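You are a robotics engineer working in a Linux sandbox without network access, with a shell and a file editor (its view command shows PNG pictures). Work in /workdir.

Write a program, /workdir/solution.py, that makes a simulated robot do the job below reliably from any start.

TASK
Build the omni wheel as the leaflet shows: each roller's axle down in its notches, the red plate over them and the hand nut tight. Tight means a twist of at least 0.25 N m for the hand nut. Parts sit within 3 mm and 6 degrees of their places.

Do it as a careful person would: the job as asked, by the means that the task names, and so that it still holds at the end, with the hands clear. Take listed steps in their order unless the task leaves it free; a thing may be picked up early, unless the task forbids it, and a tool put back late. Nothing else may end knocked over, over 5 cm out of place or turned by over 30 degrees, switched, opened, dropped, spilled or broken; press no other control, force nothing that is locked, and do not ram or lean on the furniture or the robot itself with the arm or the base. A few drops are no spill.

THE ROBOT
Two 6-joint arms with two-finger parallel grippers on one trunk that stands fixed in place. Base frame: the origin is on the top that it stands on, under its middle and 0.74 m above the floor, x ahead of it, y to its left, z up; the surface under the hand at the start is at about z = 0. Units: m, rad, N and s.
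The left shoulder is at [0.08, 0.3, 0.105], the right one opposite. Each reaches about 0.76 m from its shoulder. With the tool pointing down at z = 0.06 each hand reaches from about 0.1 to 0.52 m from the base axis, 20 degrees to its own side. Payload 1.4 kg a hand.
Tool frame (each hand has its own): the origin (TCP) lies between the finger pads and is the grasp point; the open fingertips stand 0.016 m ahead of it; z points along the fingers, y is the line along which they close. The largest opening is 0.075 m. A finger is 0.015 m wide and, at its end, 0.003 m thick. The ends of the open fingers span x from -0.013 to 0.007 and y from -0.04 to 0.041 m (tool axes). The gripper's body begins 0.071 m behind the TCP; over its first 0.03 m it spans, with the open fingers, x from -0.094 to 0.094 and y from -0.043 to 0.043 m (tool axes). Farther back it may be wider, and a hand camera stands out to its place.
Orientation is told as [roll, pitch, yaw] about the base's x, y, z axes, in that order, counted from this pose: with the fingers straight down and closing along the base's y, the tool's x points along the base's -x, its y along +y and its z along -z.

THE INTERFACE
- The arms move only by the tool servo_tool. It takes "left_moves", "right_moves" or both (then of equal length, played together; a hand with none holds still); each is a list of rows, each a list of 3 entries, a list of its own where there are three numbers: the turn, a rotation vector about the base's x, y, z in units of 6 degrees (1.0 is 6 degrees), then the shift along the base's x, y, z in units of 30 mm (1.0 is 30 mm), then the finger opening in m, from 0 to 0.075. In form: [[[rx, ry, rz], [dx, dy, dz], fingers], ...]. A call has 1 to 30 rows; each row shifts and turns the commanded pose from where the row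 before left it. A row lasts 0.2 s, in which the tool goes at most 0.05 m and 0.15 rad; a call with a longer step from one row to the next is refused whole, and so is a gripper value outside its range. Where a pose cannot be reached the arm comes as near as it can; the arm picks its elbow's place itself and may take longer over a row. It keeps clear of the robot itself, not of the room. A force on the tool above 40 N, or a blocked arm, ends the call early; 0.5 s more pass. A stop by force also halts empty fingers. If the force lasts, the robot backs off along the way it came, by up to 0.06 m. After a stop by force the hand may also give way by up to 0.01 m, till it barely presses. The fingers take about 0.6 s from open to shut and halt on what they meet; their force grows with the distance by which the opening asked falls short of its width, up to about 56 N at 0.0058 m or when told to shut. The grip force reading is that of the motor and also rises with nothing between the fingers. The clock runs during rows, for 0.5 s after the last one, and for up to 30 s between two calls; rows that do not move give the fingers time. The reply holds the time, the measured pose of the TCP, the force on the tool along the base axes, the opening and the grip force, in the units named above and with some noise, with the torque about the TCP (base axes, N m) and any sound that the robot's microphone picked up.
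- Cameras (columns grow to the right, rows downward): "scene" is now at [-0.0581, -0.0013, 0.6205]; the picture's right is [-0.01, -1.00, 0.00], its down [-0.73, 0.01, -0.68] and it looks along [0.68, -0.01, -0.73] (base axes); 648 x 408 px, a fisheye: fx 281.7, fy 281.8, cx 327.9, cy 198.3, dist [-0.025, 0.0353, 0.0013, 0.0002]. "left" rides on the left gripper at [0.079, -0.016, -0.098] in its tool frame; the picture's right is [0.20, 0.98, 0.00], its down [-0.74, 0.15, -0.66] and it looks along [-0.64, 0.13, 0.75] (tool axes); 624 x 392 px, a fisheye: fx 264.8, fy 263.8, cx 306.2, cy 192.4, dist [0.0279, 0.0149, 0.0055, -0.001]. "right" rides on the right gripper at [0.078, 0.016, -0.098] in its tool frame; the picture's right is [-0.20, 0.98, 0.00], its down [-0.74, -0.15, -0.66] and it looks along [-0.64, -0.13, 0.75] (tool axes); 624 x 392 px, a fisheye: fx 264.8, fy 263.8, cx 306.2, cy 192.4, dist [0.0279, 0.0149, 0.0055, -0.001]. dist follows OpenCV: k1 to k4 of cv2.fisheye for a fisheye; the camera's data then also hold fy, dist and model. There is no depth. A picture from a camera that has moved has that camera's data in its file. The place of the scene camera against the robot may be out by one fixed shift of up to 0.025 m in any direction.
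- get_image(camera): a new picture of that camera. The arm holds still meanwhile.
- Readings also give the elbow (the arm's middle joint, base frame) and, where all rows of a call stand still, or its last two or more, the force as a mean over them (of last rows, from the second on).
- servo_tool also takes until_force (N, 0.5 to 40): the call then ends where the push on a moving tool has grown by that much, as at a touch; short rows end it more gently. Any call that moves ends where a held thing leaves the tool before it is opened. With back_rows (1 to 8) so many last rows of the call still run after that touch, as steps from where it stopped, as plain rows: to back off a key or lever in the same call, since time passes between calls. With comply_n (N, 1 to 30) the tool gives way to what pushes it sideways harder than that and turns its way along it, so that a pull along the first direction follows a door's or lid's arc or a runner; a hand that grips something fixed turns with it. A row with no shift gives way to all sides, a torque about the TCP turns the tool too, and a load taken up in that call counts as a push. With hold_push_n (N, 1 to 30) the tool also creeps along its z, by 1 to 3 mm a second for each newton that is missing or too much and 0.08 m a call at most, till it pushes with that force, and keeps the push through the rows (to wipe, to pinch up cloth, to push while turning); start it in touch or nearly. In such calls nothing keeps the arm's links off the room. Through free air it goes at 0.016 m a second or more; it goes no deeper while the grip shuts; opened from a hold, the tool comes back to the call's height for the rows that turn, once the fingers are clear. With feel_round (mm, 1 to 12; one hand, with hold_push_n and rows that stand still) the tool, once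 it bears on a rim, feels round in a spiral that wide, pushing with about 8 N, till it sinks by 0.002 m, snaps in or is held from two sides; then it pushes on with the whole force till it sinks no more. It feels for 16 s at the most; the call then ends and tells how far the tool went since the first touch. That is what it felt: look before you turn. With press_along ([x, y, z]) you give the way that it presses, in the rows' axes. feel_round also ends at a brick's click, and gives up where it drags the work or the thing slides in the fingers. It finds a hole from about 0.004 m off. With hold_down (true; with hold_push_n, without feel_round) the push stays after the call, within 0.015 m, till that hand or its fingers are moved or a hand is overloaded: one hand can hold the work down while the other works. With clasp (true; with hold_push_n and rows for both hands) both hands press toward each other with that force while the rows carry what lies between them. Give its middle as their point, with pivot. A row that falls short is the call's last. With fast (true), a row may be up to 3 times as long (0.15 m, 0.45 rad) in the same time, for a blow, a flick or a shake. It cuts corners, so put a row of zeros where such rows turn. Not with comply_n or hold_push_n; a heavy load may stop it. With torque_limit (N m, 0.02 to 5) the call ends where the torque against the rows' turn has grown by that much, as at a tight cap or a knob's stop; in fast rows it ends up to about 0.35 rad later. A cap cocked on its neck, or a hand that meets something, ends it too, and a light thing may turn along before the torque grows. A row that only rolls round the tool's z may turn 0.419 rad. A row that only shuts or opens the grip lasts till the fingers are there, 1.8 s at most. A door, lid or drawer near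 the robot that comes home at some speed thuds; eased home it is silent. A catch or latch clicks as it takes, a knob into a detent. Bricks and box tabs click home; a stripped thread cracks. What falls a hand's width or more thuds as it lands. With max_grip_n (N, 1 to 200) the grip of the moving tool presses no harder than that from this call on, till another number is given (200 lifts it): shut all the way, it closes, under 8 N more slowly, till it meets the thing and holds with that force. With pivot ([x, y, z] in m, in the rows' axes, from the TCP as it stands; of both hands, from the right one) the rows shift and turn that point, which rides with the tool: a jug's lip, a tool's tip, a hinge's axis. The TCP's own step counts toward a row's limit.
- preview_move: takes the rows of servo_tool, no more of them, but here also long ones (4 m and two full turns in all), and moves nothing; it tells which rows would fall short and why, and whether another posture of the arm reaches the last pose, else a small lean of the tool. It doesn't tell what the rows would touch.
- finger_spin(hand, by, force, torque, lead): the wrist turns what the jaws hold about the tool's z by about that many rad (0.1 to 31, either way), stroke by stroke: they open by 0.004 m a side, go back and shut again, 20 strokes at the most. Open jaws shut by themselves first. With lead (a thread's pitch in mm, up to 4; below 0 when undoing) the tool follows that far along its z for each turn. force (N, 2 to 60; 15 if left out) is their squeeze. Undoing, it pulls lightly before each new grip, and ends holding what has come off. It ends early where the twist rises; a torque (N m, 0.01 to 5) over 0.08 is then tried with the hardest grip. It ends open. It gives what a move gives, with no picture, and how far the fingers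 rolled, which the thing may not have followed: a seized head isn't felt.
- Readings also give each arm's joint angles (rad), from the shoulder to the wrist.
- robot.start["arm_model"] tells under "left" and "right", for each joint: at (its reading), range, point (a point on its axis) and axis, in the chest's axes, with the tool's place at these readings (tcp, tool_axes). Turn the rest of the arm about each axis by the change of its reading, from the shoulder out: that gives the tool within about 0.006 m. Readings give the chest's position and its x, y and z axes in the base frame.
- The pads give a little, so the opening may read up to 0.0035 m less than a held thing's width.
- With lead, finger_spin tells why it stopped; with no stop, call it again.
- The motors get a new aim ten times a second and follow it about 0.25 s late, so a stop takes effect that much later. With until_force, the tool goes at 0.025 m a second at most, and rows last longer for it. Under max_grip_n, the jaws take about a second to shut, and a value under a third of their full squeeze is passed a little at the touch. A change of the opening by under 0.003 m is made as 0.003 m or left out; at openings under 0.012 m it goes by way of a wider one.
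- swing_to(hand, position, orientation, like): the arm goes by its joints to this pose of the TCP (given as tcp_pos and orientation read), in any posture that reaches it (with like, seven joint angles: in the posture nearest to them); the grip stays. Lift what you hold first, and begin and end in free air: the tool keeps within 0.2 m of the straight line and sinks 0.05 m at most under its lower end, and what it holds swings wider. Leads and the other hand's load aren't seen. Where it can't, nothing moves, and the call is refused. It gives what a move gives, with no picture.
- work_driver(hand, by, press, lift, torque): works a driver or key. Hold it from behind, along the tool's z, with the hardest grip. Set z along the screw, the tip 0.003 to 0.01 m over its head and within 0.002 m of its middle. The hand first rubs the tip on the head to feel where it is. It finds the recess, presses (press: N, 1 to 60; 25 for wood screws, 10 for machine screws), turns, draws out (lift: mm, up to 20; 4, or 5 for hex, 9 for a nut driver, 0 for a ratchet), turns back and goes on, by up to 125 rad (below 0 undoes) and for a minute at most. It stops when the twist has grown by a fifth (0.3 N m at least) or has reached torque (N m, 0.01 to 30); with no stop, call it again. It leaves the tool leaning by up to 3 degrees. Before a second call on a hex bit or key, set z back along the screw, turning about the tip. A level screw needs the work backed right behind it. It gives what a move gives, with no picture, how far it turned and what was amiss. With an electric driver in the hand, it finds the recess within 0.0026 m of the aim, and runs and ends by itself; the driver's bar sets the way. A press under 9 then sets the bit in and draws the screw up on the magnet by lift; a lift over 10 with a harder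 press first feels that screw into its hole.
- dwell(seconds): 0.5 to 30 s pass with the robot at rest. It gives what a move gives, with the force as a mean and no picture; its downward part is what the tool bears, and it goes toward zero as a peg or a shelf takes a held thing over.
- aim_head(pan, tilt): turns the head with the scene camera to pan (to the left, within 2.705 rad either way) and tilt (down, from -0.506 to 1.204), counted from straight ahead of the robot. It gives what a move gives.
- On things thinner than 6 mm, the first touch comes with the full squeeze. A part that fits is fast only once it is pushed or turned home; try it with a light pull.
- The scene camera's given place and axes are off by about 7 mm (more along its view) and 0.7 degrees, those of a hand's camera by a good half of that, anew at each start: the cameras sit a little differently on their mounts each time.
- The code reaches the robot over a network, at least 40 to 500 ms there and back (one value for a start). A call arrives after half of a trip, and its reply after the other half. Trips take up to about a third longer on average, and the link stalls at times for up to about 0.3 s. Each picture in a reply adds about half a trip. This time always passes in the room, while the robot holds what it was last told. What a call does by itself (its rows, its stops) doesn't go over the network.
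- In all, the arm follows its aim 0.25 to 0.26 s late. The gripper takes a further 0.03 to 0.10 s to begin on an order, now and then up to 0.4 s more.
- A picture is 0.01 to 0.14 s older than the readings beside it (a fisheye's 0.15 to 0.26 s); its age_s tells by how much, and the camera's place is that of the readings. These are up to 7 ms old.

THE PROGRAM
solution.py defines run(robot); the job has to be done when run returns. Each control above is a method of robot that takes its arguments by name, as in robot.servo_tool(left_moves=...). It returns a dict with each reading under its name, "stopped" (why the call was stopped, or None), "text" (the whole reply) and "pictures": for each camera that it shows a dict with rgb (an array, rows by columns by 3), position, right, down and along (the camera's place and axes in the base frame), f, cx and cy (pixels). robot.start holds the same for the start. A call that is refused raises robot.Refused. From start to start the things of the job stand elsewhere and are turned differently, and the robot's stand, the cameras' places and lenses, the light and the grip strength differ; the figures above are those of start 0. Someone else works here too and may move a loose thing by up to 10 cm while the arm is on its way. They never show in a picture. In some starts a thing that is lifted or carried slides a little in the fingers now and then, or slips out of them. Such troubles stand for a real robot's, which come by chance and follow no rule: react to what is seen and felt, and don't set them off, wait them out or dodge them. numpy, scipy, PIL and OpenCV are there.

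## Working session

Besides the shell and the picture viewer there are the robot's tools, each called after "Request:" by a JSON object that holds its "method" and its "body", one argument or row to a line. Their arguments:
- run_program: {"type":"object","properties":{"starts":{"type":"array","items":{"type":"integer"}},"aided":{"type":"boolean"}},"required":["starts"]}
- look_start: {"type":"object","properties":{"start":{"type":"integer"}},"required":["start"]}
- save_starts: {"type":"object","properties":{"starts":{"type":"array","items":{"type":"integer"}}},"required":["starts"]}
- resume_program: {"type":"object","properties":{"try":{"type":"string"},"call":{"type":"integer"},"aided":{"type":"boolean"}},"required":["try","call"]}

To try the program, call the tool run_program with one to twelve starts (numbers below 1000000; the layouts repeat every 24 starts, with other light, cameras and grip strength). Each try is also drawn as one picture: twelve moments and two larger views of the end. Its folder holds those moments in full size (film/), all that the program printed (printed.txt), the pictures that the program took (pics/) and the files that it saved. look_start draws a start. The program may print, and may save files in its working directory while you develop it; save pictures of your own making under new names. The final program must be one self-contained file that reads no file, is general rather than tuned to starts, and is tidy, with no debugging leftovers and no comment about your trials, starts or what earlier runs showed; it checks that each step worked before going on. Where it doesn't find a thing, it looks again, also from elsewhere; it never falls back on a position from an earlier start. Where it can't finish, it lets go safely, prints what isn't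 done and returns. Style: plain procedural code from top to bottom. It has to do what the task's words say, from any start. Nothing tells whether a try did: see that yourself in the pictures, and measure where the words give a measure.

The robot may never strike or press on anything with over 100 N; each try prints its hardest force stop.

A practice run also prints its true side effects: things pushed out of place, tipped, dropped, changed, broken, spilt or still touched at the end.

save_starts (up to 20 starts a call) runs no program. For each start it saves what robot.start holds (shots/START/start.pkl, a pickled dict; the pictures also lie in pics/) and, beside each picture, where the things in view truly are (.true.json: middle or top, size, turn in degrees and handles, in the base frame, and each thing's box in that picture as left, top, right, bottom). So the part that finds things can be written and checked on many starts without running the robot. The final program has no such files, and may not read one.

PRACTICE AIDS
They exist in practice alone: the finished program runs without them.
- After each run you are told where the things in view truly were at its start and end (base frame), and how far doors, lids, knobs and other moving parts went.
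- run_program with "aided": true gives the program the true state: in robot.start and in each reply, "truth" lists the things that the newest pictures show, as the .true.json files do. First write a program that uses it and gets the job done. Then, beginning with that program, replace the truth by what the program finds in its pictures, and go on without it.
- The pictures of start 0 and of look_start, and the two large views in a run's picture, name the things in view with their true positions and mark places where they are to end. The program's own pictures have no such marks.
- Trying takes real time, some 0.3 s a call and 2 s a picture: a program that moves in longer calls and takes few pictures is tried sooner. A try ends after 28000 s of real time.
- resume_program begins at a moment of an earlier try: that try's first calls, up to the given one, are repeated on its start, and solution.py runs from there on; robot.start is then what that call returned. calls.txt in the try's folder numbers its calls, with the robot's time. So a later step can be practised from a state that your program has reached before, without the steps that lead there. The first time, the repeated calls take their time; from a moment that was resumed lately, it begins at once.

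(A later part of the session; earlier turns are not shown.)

```bash
cd /workdir; wc -l src/*.py; cat build.sh; cat src/a_geometry.py src/b_vision.py
```

```text
  256 src/a_geometry.py
  286 src/b_vision.py
  213 src/c_motion.py
  240 src/d_look.py
  408 src/e_job.py
   62 src/z_dev.py
 1465 total
#!/bin/bash
# usage: build.sh extra.py  -> development solution.py
cd /workdir; cat src/[a-y]_*.py src/z_dev.py "$@" > solution.py; python -m py_compile solution.py
"""Builds the omni wheel: eight rollers into the hub, the red plate over them, the hand nut tight.

The head camera tells roughly where things lie. The hand cameras measure them by fitting their
outlines, and each such measurement also corrects the arm's joint readings. Poses are 4 x 4
matrices in the base frame unless a name says otherwise; units are m, rad and N.
"""
import cv2
import numpy as np
from numpy.linalg import inv, norm
from scipy.ndimage import map_coordinates
from scipy.sparse.csgraph import dijkstra
from scipy.spatial.transform import Rotation

MM = 0.001
DEG = np.pi / 180
X, Y, Z = np.eye(3)

# The parts; "wheel" is the hub with the plate on it. A roller's frame is at its middle, with x along
# the axle; the others' frames are at their foot.
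ROLLER_RADIUS = 12 * MM
WHEEL_RADIUS = 66 * MM
HUB_TOP = 16.3 * MM
POST_TOP = 31.5 * MM
STUD_TOP = 52 * MM
SEAT_RADIUS = 57.9 * MM
SEAT_HEIGHT = 13.6 * MM
PLATE_TOP = 7.3 * MM
BOSS_TOP = 18 * MM
NUT_TOP = 18 * MM
NUT_SEAT = HUB_TOP + BOSS_TOP
TWIST_NEEDED = 0.25
TWIST_AIMED = 0.36
LEAFLET = np.array([0.21, 0.147, 0.262])  # half its width, how far it leans back, its height
REST_HEIGHT = {"roller": ROLLER_RADIUS, "hub": 0, "wheel": 0, "plate": 0, "nut": 0}
SEEN_HEIGHT = {"roller": ROLLER_RADIUS, "hub": HUB_TOP, "wheel": HUB_TOP + PLATE_TOP, "plate": PLATE_TOP / 2,
               "nut": NUT_TOP / 2}
RADIUS = {"roller": 22 * MM, "hub": WHEEL_RADIUS, "wheel": WHEEL_RADIUS, "plate": WHEEL_RADIUS, "nut": 20 * MM}
GRIP_WIDTH = {"roller": 24 * MM, "plate": 41 * MM, "nut": 36 * MM}
SYMMETRY = {"roller": 180 * DEG, "hub": 45 * DEG, "wheel": 45 * DEG, "plate": 45 * DEG, "nut": 60 * DEG}
SPOKED = ("hub", "wheel", "plate")

# The arms. Joints: base, shoulder, elbow, wrist pitch, wrist swing, roll.
DOWN = np.diag([-1.0, 1, -1])
WRIST_TO_TOOL = np.array([0.044, 0, 0.1663])
JOINT_LOW = np.array([-2.5, -1.45, -1.23, -3.0, -1.45, -2.04])
JOINT_HIGH = np.array([2.5, 2.0, 1.42, -0.05, 1.45, 2.04])
JOINT_LEVERS = np.array([0.45, 0.45, 0.35, 0.25, 0.18, 0.1])
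WHOLE_TABLE = (np.array([0.35, -0.05]), 0.75)  # middle and half width of the square that the arms can reach
WIDE_OPEN = 0.075
NUT_OPENING = 0.054
HOVER = 0.05


# ---------------------------------------------------------------- poses and kinematics

def turn(axis, angle):
    """Rotation matrix, or one for each of several angles."""
    return Rotation.from_rotvec(np.multiply.outer(angle, axis)).as_matrix()


def pose(rotation=np.eye(3), at=(0, 0, 0)):
    """Pose matrix, or one for each of several rotations or places."""
    result = np.zeros(np.broadcast_shapes(np.shape(rotation)[:-2], np.shape(at)[:-1]) + (4, 4))
    result[..., :3, :3], result[..., :3, 3], result[..., 3, 3] = rotation, at, 1
    return result


def from_vector(vector):
    return pose(Rotation.from_rotvec(vector[3:]).as_matrix(), vector[:3])


def to_vector(frame):
    return np.r_[frame[:3, 3], Rotation.from_matrix(frame[:3, :3]).as_rotvec()]


def apply(frame, points):
    """Where points lie that are given in a frame, or in each of several frames."""
    origin = frame[:3, 3] if frame.ndim == 2 else frame[:, None, :3, 3]
    return np.asarray(points) @ np.swapaxes(frame[..., :3, :3], -1, -2) + origin


def raised(frame, height):
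    return pose(at=height * Z) @ frame


def heading(frame):
    return np.arctan2(frame[1, 0], frame[0, 0])


def wrap(angle, period):
    return (angle + period / 2) % period - period / 2


def unit(vectors):
    return vectors / (norm(vectors, axis=-1, keepdims=True) + 1e-12)


def difference(start, end):
    """The shift and the turn, along the base axes, that lead from one pose to another."""
    return end[:3, 3] - start[:3, 3], to_vector(end @ inv(start))[3:]


def between(start, end, share):
    shift, spin = difference(start, end)
    return pose(turn(spin, share) @ start[:3, :3], start[:3, 3] + share * shift)


def combinations(*values):
    """Every combination of the given values, as one flat array for each."""
    return [grid.ravel() for grid in np.meshgrid(*values, indexing="ij")]


def link_frames(arm, joints):
    """The frames of upper arm, forearm, wrist and tool."""
    base, shoulder, elbow, pitch, swing, roll = np.transpose(joints)
    upper = pose(turn(Z, base), arm["base"]) @ pose(turn(Y, shoulder), (0.02, 0, 0.105))
    fore = upper @ pose(turn(Y, elbow), (0, 0, 0.264))
    wrist = fore @ pose(turn(Y, pitch), (0.245, 0, 0.06))
    hand = wrist @ pose(turn(X, swing) @ turn(Z, roll) @ DOWN, (0, 0, -0.074))
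    return upper, fore, wrist, hand @ pose(at=WRIST_TO_TOOL)


def joints_for(arm, tool):
    """The joint angles for one or several tool poses; out of reach, those of the stretched arm."""
    x, y, z = np.transpose(tool[..., :3, 3] - tool[..., :3, :3] @ WRIST_TO_TOOL - arm["base"])
    base = np.arctan2(y, x)
    rest = turn(Z, -base) @ tool[..., :3, :3] @ DOWN
    lean = np.arctan2(rest[..., 0, 2], rest[..., 2, 2])
    swing = -np.arcsin(np.clip(rest[..., 1, 2], -1, 1))
    roll = np.arctan2(rest[..., 1, 0], rest[..., 1, 1])
    ahead, up = np.hypot(x, y) - 0.02 + 0.074 * np.sin(lean), z - 0.105 + 0.074 * np.cos(lean)
    upper, fore = 0.264, np.hypot(0.245, 0.06)
    span = np.clip(np.hypot(ahead, up), 0.02, upper + fore - 1e-6)
    shoulder = np.arctan2(ahead, up) - np.arccos((upper**2 + span**2 - fore**2) / (2 * upper * span))
    elbow = np.arccos((span**2 - upper**2 - fore**2) / (2 * upper * fore)) - np.arctan2(0.245, 0.06)
    return np.stack([base, shoulder, elbow, lean - shoulder - elbow, swing, roll], axis=-1)


# ---------------------------------------------------------------- shapes and their outlines
# A solid is a list of convex point clouds. An outline is a pair of arrays, points and tangents,
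# that runs anticlockwise round the thing as the camera sees it.

def prism(corners, low, high):
    return np.vstack([np.c_[corners, np.full(len(corners), z)] for z in (low, high)])


def circle(radius, centre=(0, 0)):
    angles = np.arange(48) * 7.5 * DEG
    return radius * np.c_[np.cos(angles), np.sin(angles)] + centre


def spoke_corners():
    """The corners of each of the eight spokes, from its root round its end and back to its root."""
    side = np.array([[31.0, 9.35, 0], [44.85, 15.45, 0], [64.2, 15.45, 0]]) * MM
    other_side = (side * (1, -1, 1))[::-1] @ turn(Z, 45 * DEG).T
    spoke = np.vstack([side, turn(Z, 22.5 * DEG) @ X * WHEEL_RADIUS, other_side])
    return [spoke @ turn(Z, k * 45 * DEG).T for k in range(8)]


def solid(kind):
    if kind == "roller":
        profile = [(x, 12 - 1.35 * (x / 13.7) ** 2) for x in np.linspace(-13.7, 13.7, 11)]
        profile += [(-15.2, 8.9), (15.2, 8.9)]
        return [np.vstack([np.c_[np.full(48, x), circle(radius)] for x, radius in profile]) * MM]
    if kind == "nut":
        lobes = [prism(circle(6 * MM, centre), 4.5 * MM, NUT_TOP) for centre in circle(14 * MM)[::8]]
        return lobes + [prism(circle(15 * MM), 0, NUT_TOP), prism(circle(16 * MM), 0, 4.5 * MM)]
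    spokes = np.array(spoke_corners())[..., :2]
    faces = [*spokes[:, [0, 1, 5, 6]], *spokes[:, 1:6], np.vstack(spokes[:, [0, 6]])]
    if kind == "hub":
        return [prism(face, 0, HUB_TOP) for face in faces]
    plate = [prism(face, 0, PLATE_TOP) for face in faces] + [prism(circle(20.5 * MM), 0, BOSS_TOP)]
    return [piece + (kind == "wheel") * HUB_TOP * Z for piece in plate]


def along_lines(lines, spacing):
    """The outline that follows some lines, each given by its corners."""
    points, tangents = [], []
    for corners in lines:
        corners = np.asarray(corners, float)
        steps = np.diff(corners, axis=0)
        way = np.r_[0, np.cumsum(norm(steps, axis=1))]
        stops = np.linspace(0, way[-1], max(3, round(way[-1] / spacing)))[1:-1]
        points.append(np.stack([np.interp(stops, way, column) for column in corners.T], axis=1))
        tangents.append(unit(steps)[np.searchsorted(way, stops) - 1])
    return np.vstack(points), np.vstack(tangents)


def silhouette(pieces, eye):
    """The outline of a solid as seen from a point in its own frame."""
    back = unit(eye)
    right = unit(np.cross(np.eye(3)[np.argmin(abs(back))], back))
    axes = np.array([right, np.cross(back, right), back])

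    def flatten(points):
        local = (points - eye) @ axes.T
        return (400 - 4000 * norm(eye) * local[:, :2] / local[:, 2:]).astype(np.float32)

    cover, lines = np.zeros((800, 800), np.uint8), []
    for piece in pieces:
        rim = piece[cv2.convexHull(flatten(piece), returnPoints=False)[:, 0]]
        cv2.fillConvexPoly(cover, np.int32(flatten(rim).round()), 1)
        lines.append(np.vstack([rim, rim[:1]]))
    points, tangents = along_lines(lines, 1.2 * MM)
    outside = points + 0.7 * MM * unit(np.cross(tangents, eye - points))
    free = sample(cover, flatten(outside)) < 0.5
    return points[free], tangents[free]


def outline_of(kind):
    """A function that gives a part's outline for a place of the eye. Of hub and wheel it is that of the top."""
    pieces, lines = solid(kind), []
    if kind not in ("hub", "wheel"):
        return lambda eye: silhouette(pieces, eye)
    for a, b, c, tip, d, e, f in np.array(spoke_corners()) + SEEN_HEIGHT[kind] * Z:
        past_notches = [(a, b, (b + c) / 2), (c, tip, d), ((d + e) / 2, e, f)]
        lines += (past_notches if kind == "hub" else [(a, b, c, tip, d, e, f)]) + [(f, turn(Z, 45 * DEG) @ a)]
    points, tangents = along_lines(lines, 2 * MM)

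    def facing_away(eye):
        rays = (eye - points) / (eye[2] - SEEN_HEIGHT[kind])
        past_nut = np.min([norm((points + rise * rays)[:, :2], axis=1) for rise in (0.012, 0.025, 0.038)], axis=0)
        clear = (np.cross(rays, tangents)[:, 2] < 0.05) & (past_nut > 21 * MM)
        return points[clear], tangents[clear]

    return facing_away if kind == "wheel" else lambda eye: (points, tangents)


def seated_outline(eye):
    """A roller's outline without what the spokes beside its seat hide."""
    points, tangents = silhouette(solid("roller"), eye)
    below = np.maximum(HUB_TOP - SEAT_HEIGHT - points[:, 2], 0)
    clear = abs(points[:, 0] + below * eye[0] / eye[2]) < 15.3 * MM
    return points[clear], tangents[clear]


def finger_outline(opening):
    """The edges of the parted fingers that a hand camera sees against the table, in the tool frame."""
    finger = np.array([[7, 22.5, -45], [7, 7.9, -10.5], [7, 3.6, 13], [7, 2.4, 16], [7, 0, 16],
                       [-4.5, -0.1, 13], [-16.9, 0.15, 0], [-32.2, 1.3, -16]]) * MM + opening / 2 * Y
    lines = [finger[:3], finger[3:5], finger[3:5], finger[5:]]
    return along_lines(lines + [line[::-1] * (1, -1, 1) for line in lines], 2.5 * MM)


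def finger_solid(opening):
    sections = []
    for back, thickness, z in [(-4, 3, 16), (-17, 6, 0), (-28, 8, -10.5), (-45, 15, -28), (-55, 23, -45), (-55, 30, -71)]:
        sections.append(np.c_[(*combinations([back, 7], [0, thickness]), np.full(4, z))] * MM + opening / 2 * Y)
    return [np.vstack(pair) * (1, side, 1) for pair in zip(sections, sections[1:]) for side in (1, -1)]


def seat_of(index):
    """The pose of a seated roller in the hub's frame."""
    return pose(turn(Z, index * 45 * DEG)) @ pose(turn(Z, 90 * DEG), (SEAT_RADIUS, 0, SEAT_HEIGHT))


# ---------------------------------------------------------------- pictures

def stated_camera(picture):
    axes = np.transpose([picture["right"], picture["down"], picture["along"]])
    return pose(Rotation.from_matrix(axes).as_matrix(), picture["position"])


def prepare(picture, camera, close=False):
    """Adds colour masks to a picture, and for each kind of part a layer in which it is bright."""
    rgb = picture["rgb"].astype(np.float32)
    red, green, blue = cv2.split(rgb)
    low, high = np.minimum(np.minimum(red, green), blue), np.maximum(np.maximum(red, green), blue)
    view = dict(picture, camera=camera, close=close, warm=red - blue, hub=(low + red) / 2, nut=low - 1.5 * high,
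                roller=green - blue - np.maximum(red - green, 0), plate=red - 1.25 * green + 0.25 * blue)
    view["wheel"] = view["plate"]
    red, green, blue = cv2.split(cv2.GaussianBlur(rgb, (0, 0), 0.7))
    view["bright"] = high = np.maximum(np.maximum(red, green), blue)
    view["yellow"] = (2 * green - blue - high > 0.22 * high + 4) & (red > 0.95 * green)
    view["red"] = (red - green > 0.3 * high + 4) & (green - blue < 0.18 * high)
    blueness = (blue - red) / (high + 10)
    view["blue"] = blueness > 0.6 * np.percentile(blueness, 97)
    view["table"] = view["blue"] | (blue > 245) & (blue > red - 2)
    view["hidden"] = np.zeros(high.shape, bool)
    return view


def project(view, points):
    """The pixels at which a fisheye picture shows some points."""
    x, y, z = np.moveaxis(apply(inv(view["camera"]), points), -1, 0)
    off_axis = np.hypot(x, y) + 1e-12
    angle = np.arctan2(off_axis, z)
    scale = angle * np.polyval([*view["dist"][::-1], 1], np.minimum(angle, 1.7) ** 2) / off_axis
    return np.stack([view["cx"] + view["f"] * scale * x, view["cy"] + view["fy"] * scale * y], axis=-1)


def on_plane(view, pixels, height):
    """The points at a given height that some pixels show."""
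    flat = (np.asarray(pixels) - (view["cx"], view["cy"])) / (view["f"], view["fy"])
    angles = np.linspace(0, 1.7, 400)
    radii = angles * np.polyval([*view["dist"][::-1], 1], angles**2)
    angle = np.interp(norm(flat, axis=-1, keepdims=True), radii, angles)
    rays = np.concatenate([unit(flat) * np.sin(angle), np.cos(angle)], axis=-1) @ view["camera"][:3, :3].T
    eye = view["camera"][:3, 3]
    return eye + rays * (height - eye[2]) / np.minimum(rays[..., 2:], -1e-3)


def sample(layer, pixels, outside=0.0):
    places = np.reshape(pixels, (-1, 2)).T[::-1]
    return map_coordinates(layer, places, float, order=1, cval=outside).reshape(np.shape(pixels)[:-1])


def blurred(layer, pixels):
    return cv2.GaussianBlur(np.float32(layer), (0, 0), pixels)


def disc(radius):
    return cv2.getStructuringElement(cv2.MORPH_ELLIPSE, (2 * radius + 1, 2 * radius + 1))


def grown(mask, pixels):
    return cv2.dilate(np.uint8(mask), disc(pixels)) > 0


def mask_of(view, frame, pieces):
    """The pixels that a solid covers."""
    mask = np.zeros(view["hidden"].shape, np.uint8)
    for piece in pieces:
        cv2.fillConvexPoly(mask, cv2.convexHull(np.int32(project(view, apply(frame, piece)).round())), 1)
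    return mask > 0


def in_picture(view, frame, points, tangents):
    """An outline's pixels and its outward normals there."""
    pixels = project(view, apply(frame, points))
    ahead = unit(project(view, apply(frame, points + 1e-4 * tangents)) - pixels)
    return pixels, np.c_[-ahead[:, 1], ahead[:, 0]]


def find_edges(layer, pixels, normals, reach):
    """How far along each normal the layer falls most steeply, and by how much it falls there."""
    offsets = np.arange(-reach - 1, reach + 1.01, 0.25)
    profiles = sample(layer, pixels[:, None] + offsets[:, None] * normals[:, None], np.nan)
    falls, offsets = np.nan_to_num(profiles[:, :-4] - profiles[:, 4:]), offsets[2:-2]
    best = np.argmax(falls * np.exp(-0.5 * (offsets / reach) ** 2), axis=1)
    steepest = falls[np.arange(len(best)), best]
    weights = np.maximum(falls - 0.5 * steepest[:, None], 0) * (abs(offsets - offsets[best, None]) < 1.6)
    return weights @ offsets / (weights.sum(axis=1) + 1e-9), steepest


def fit_outline(view, layer, outline, guess, spread, reaches=(5, 3, 2, 1.5, 1.5), ignore=False):
    """Moves a pose, by about the spread along and about its own axes, till its outline lies on edges.

    Gives the pose, its covariance, the share of the outline in sight, and how much of that fits.
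    """
    frame, prior = guess, np.diag(1 / np.square(spread))
    for reach in reaches:
        points, tangents = outline(apply(inv(frame), view["camera"][:3, 3]))
        pixels, normals = in_picture(view, frame, points, tangents)
        offsets, falls = find_edges(view[layer], pixels, normals, reach)
        in_sight = sample(view["hidden"] | ignore, pixels, 1) == 0
        usable = in_sight * np.clip(falls / 4 - 0.5, 0, 1)
        slopes = np.stack([np.sum((project(view, apply(frame, points + 1e-5 * axis)) - pixels) * normals, axis=1)
                           for axis in (X, Y, Z)], axis=1) / 1e-5
        slopes = np.c_[slopes, np.cross(points, slopes)]
        moved, step = to_vector(inv(guess) @ frame), np.zeros(6)
        for tolerance in reach / np.array([1, 2, 3, 4, 4]):
            weighted = slopes.T * usable / (1 + ((offsets - slopes @ step) / tolerance) ** 2) / tolerance**2
            covariance = inv(weighted @ slopes + prior)
            step = covariance @ (weighted @ offsets - prior @ moved)
        frame = frame @ from_vector(step)
    fitting = (usable > 0.3) & (abs(offsets - slopes @ step) < 0.7)
    return {"pose": frame, "covariance": covariance, "seen": in_sight.mean(),
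            "fit": fitting.sum() / max(in_sight.sum(), 20)}


# ---------------------------------------------------------------- finding parts in a picture

def has_colour(view, kind, frame):
    inside = mask_of(view, frame, solid(kind)) & ~view["hidden"]
    if inside.sum() < 12:
        return False
    if kind == "nut":
        around = np.median(view["bright"][grown(inside, 5) & ~inside & ~view["hidden"]])
        dark_grey = (view["bright"] < 0.85 * around) & (abs(view["warm"]) < 0.35 * view["bright"] + 5)
        return dark_grey[inside].mean() > 0.5
    if kind == "roller":
        return view["yellow"][inside].mean() > 0.15
    return (view["red"][inside].mean() > 0.4) == (kind != "hub")


def measure(view, kind, guess, reaches=(5, 3, 2, 1.5, 1.5)):
    """Fits a part that rests near a guessed pose. The head camera is too far to tell height and tilt."""
    height, tilt = (8 * MM, 4 * DEG) if view["close"] else (1 * MM, 0.3 * DEG)
    in_front = grown(view["yellow"] | view["red"], 2) if kind == "hub" else False
    spread = [20 * MM, 20 * MM, height, tilt, tilt, 20 * DEG]
    thing = fit_outline(view, kind, outline_of(kind), guess, spread, reaches, in_front)
    if kind == "nut" and not view["close"]:  # from afar, many a dark corner looks like the nut
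        thing["fit"] *= 0.3 + 0.45 * thing["seen"]
    return dict(thing, kind=kind, fit=thing["fit"] * has_colour(view, kind, thing["pose"]))


def believable(thing):
    return thing["fit"] > 0.62 and thing["seen"] > (0.15 if thing["kind"] == "hub" else 0.3)


def apart(thing, other):
    return norm(thing["pose"][:2, 3] - other["pose"][:2, 3])


def table_grid(middle, half, step, height=0.0):
    offsets = np.arange(-half, half + step / 2, step)
    x, y = np.meshgrid(middle[0] + offsets, middle[1] + offsets, indexing="ij")
    return np.dstack([x, y, np.full_like(x, height)])


def likely_places(view, kind, middle, half):
    """Places near the middle that show eight spokes, or a blob of a small part's size; best first."""
    grid = table_grid(middle, half + RADIUS[kind], 2 * MM, SEEN_HEIGHT[kind])
    pixels = project(view, grid)
    known = sample(view["hidden"], pixels, 1) == 0
    plan = sample(view[kind], pixels)
    if kind in SPOKED:
        x, y, _ = np.moveaxis(table_grid((0, 0), WHEEL_RADIUS, 2 * MM), -1, 0)
        pattern = np.exp(8j * np.arctan2(y, x)) * (abs(np.hypot(x, y) - 50 * MM) < 16 * MM)
        signs = np.tanh((plan - blurred(plan * known, 6) / (blurred(known, 6) + 1e-4)) / 15) * known
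        match = np.hypot(cv2.filter2D(signs, -1, pattern.real), cv2.filter2D(signs, -1, pattern.imag))
        strength = match / abs(pattern).sum() / 0.09
    else:
        strength = blurred(cv2.morphologyEx(blurred(plan, 2), cv2.MORPH_TOPHAT, disc(15)) * known, 4) / 10
    peaks = (strength > 1) & (strength == cv2.dilate(strength, np.ones((11, 11))))
    return grid[peaks][np.argsort(-strength[peaks])][:3 if kind in SPOKED else 16]


def find_parts(view, kind, middle, half):
    """What may be parts of a kind within a square of the table, the best fitting first."""
    outline, found = outline_of(kind), []
    downhill = -np.dstack(np.gradient(blurred(view[kind], 1.2 if view["close"] else 0.6))[::-1])
    downhill /= norm(downhill, axis=-1, keepdims=True) + 4
    shifts = table_grid((0, 0), (18 if view["close"] and kind != "roller" else 6) * MM, 1.5 * MM).reshape(-1, 3)
    for x, y, _ in likely_places(view, kind, middle, half):
        guesses = []
        for guess in pose(turn(Z, np.arange(12) / 12 * SYMMETRY[kind]), (x, y, REST_HEIGHT[kind])):
            pixels, normals = in_picture(view, guess, *outline(apply(inv(guess), view["camera"][:3, 3])))
            moves = project(view, guess[:3, 3] + shifts) - project(view, guess[:3, 3])
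            slopes = cv2.remap(downhill, np.float32(pixels + moves[:, None]), None, cv2.INTER_LINEAR)
            contrasts = np.sum(slopes * normals, axis=-1).mean(axis=1)
            guesses.append((contrasts.max(), pose(at=shifts[contrasts.argmax()]) @ guess))
        guess = max(guesses, key=lambda scored: scored[0])[1]
        reaches = (7, 5, 3, 2, 1.5, 1.5) if view["close"] else (2, 1.5, 1.5)
        thing = measure(view, kind, guess, reaches)
        if thing["fit"] > 0.4:
            found.append(thing)
    found.sort(key=lambda thing: -thing["fit"])
    return [thing for k, thing in enumerate(found) if all(apart(thing, other) > 18 * MM for other in found[:k])]


def square_turn(view, thing):
    """The turn, 0 or 45 degrees, that lays a hub's or plate's x axis square to its post or hole."""
    squares = [(10 * MM, HUB_TOP), (7.5 * MM, POST_TOP)] if thing["kind"] == "hub" else [(10.1 * MM, BOSS_TOP)]
    corners = np.array([[1, 1], [-1, 1], [-1, -1], [1, -1], [1, 1]])
    edges = along_lines([np.c_[half * corners, np.full(5, height)] for half, height in squares], 1 * MM)
    contrasts = []
    for angle in (0, 45 * DEG):
        pixels, normals = in_picture(view, thing["pose"] @ pose(turn(Z, angle)), *edges)
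        layer = view[thing["kind"]]
        contrasts.append(np.sqrt(abs(sample(layer, pixels + normals) - sample(layer, pixels - normals))).mean())
    print("square", thing["kind"], np.round(contrasts, 2))  #DBG
    return 45 * DEG * np.argmax(contrasts)


# ---------------------------------------------------------------- the room, from the head camera

def true_head_camera(view, bases):
    """The head camera's pose, corrected by the edges of the plates that the arms stand on."""
    eye = view["camera"][:3, 3]
    edge = np.array([[36, 45, 0], [36, 100, 0], [-36, 100, 0], [-36, 45, 0]]) * MM
    lines = [base - eye - np.sign(base[1]) * edge[k:k + 2] for base in bases for k in range(3)]
    edges = along_lines(lines, 5 * MM)
    found = fit_outline(view, "warm", lambda _: edges, pose(at=eye), [20 * MM] * 3 + [0.4 * DEG] * 3,
                        (14, 10, 6, 3, 2, 1.5))
    return pose(at=eye) @ inv(found["pose"]) @ view["camera"] if found["fit"] > 0.5 else view["camera"]


def leaflet_points(across, up):
    """Points on the leaflet's printed side; across runs from -1 to 1 and up from 0 to 1."""
    return np.stack(np.broadcast_arrays(across, up, up), axis=-1) * LEAFLET + 2 * MM * Z


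def find_leaflet(view):
    """The pose of the leaflet's lower edge. It is a white, printed board that leans back on the blue table."""
    x, y, yaw = combinations(np.arange(0.15, 0.8, 0.02), np.arange(-0.55, 0.56, 0.02), np.arange(-170, -9, 5) * DEG)
    guesses = pose(turn(Z, yaw), np.c_[x, y, 0 * x])
    paper = view["hub"] + 2 * np.minimum(view["warm"], 0)
    view["paper"] = cv2.morphologyEx(paper, cv2.MORPH_CLOSE, np.ones((3, 3), np.uint8))
    paper, ink, table = blurred(view["paper"], 1.5) / 100, blurred(view["yellow"] | view["red"], 5), view["blue"]
    across, up = np.linspace(-0.9, 0.9, 6), np.linspace(0.1, 0.9, 4)

    def rim(side, foot):
        return np.vstack([leaflet_points(across, foot), leaflet_points(across, 1 - foot),
                          leaflet_points(side, up), leaflet_points(-side, up)])

    def at(layer, points):
        return sample(layer, project(view, apply(guesses, points)))

    score = 4 * at(ink, leaflet_points(*combinations([-0.6, -0.1, 0.3, 0.7], [0.25, 0.7]))).mean(axis=1)
    score += (at(table, leaflet_points(across, -0.08)) - at(table, leaflet_points(across, 0.08))).mean(axis=1)
    likely = np.argsort(-score)[:6000]
    guesses = guesses[likely]
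    score = score[likely] + 3 * np.tanh(at(paper, rim(0.94, 0.04)) - at(paper, rim(1.1, -0.07))).mean(axis=1)
    edges = along_lines([leaflet_points([-1, 1, 1, -1, -1], [0, 0, 1, 1, 0])], 10 * MM)
    spread = [30 * MM, 30 * MM, 3 * MM, 0.4 * DEG, 0.4 * DEG, 10 * DEG]
    fits = [fit_outline(view, "paper", lambda _: edges, guess, spread, (8, 5, 3, 2, 2))
            for guess in guesses[np.argsort(-score)[:6]]]
    found = max(fits, key=lambda fit: fit["fit"])
    if found["fit"] < 0.6:
        return None
    return pose(turn(Z, heading(found["pose"])), found["pose"][:3, 3] * (1, 1, 0))


def leaflet_mask(view, leaflet):
    front = along_lines([leaflet_points([-1, 1, 1, -1, -1], [0, 0, 1, 1, 0])], 10 * MM)[0]
    mask = np.zeros(view["hidden"].shape, np.uint8)
    cv2.fillPoly(mask, [np.int32(project(view, apply(leaflet, front)))], 1)
    return mask > 0


def find_table(view, leaflet):
    """The table's edges as outward normals and distances; the first is the one along the wall."""
    grid = table_grid((0.4, 0), 1.1, 5 * MM)
    pixels = project(view, grid)
    outward = -np.dstack(np.gradient(blurred(sample(view["table"], pixels), 2)))
    on_edge = (norm(outward, axis=-1) > 0.03) & ~grown(sample(view["hidden"], pixels, 1) > 0, 3)
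    inside = grid[~grown(sample(view["blue"], pixels) < 0.5, 3)]

    def edge(normal):
        steps = np.percentile(inside @ normal, 98) + np.arange(0, 0.4, 0.01)
        votes = np.histogram(grid[on_edge] @ normal, steps, weights=outward[on_edge] @ normal[:2])[0]
        return votes.max(), steps[votes.argmax()] + 5 * MM

    rectangles = [turn(Z, heading(leaflet) + (angle + np.arange(4) * 90) * DEG) @ X for angle in range(50, 131)]
    normals = max(rectangles, key=lambda rectangle: sum(edge(normal)[0] for normal in rectangle))
    support, distances = np.transpose([edge(normal) for normal in normals])
    print("table", np.round(support), np.round(distances, 2), np.round(normals[0], 2))  #DBG
    return normals, np.where(support > 8, distances, [normals[0] @ leaflet[:3, 3] + 0.25, 1.5, 1.5, 1.5])
```

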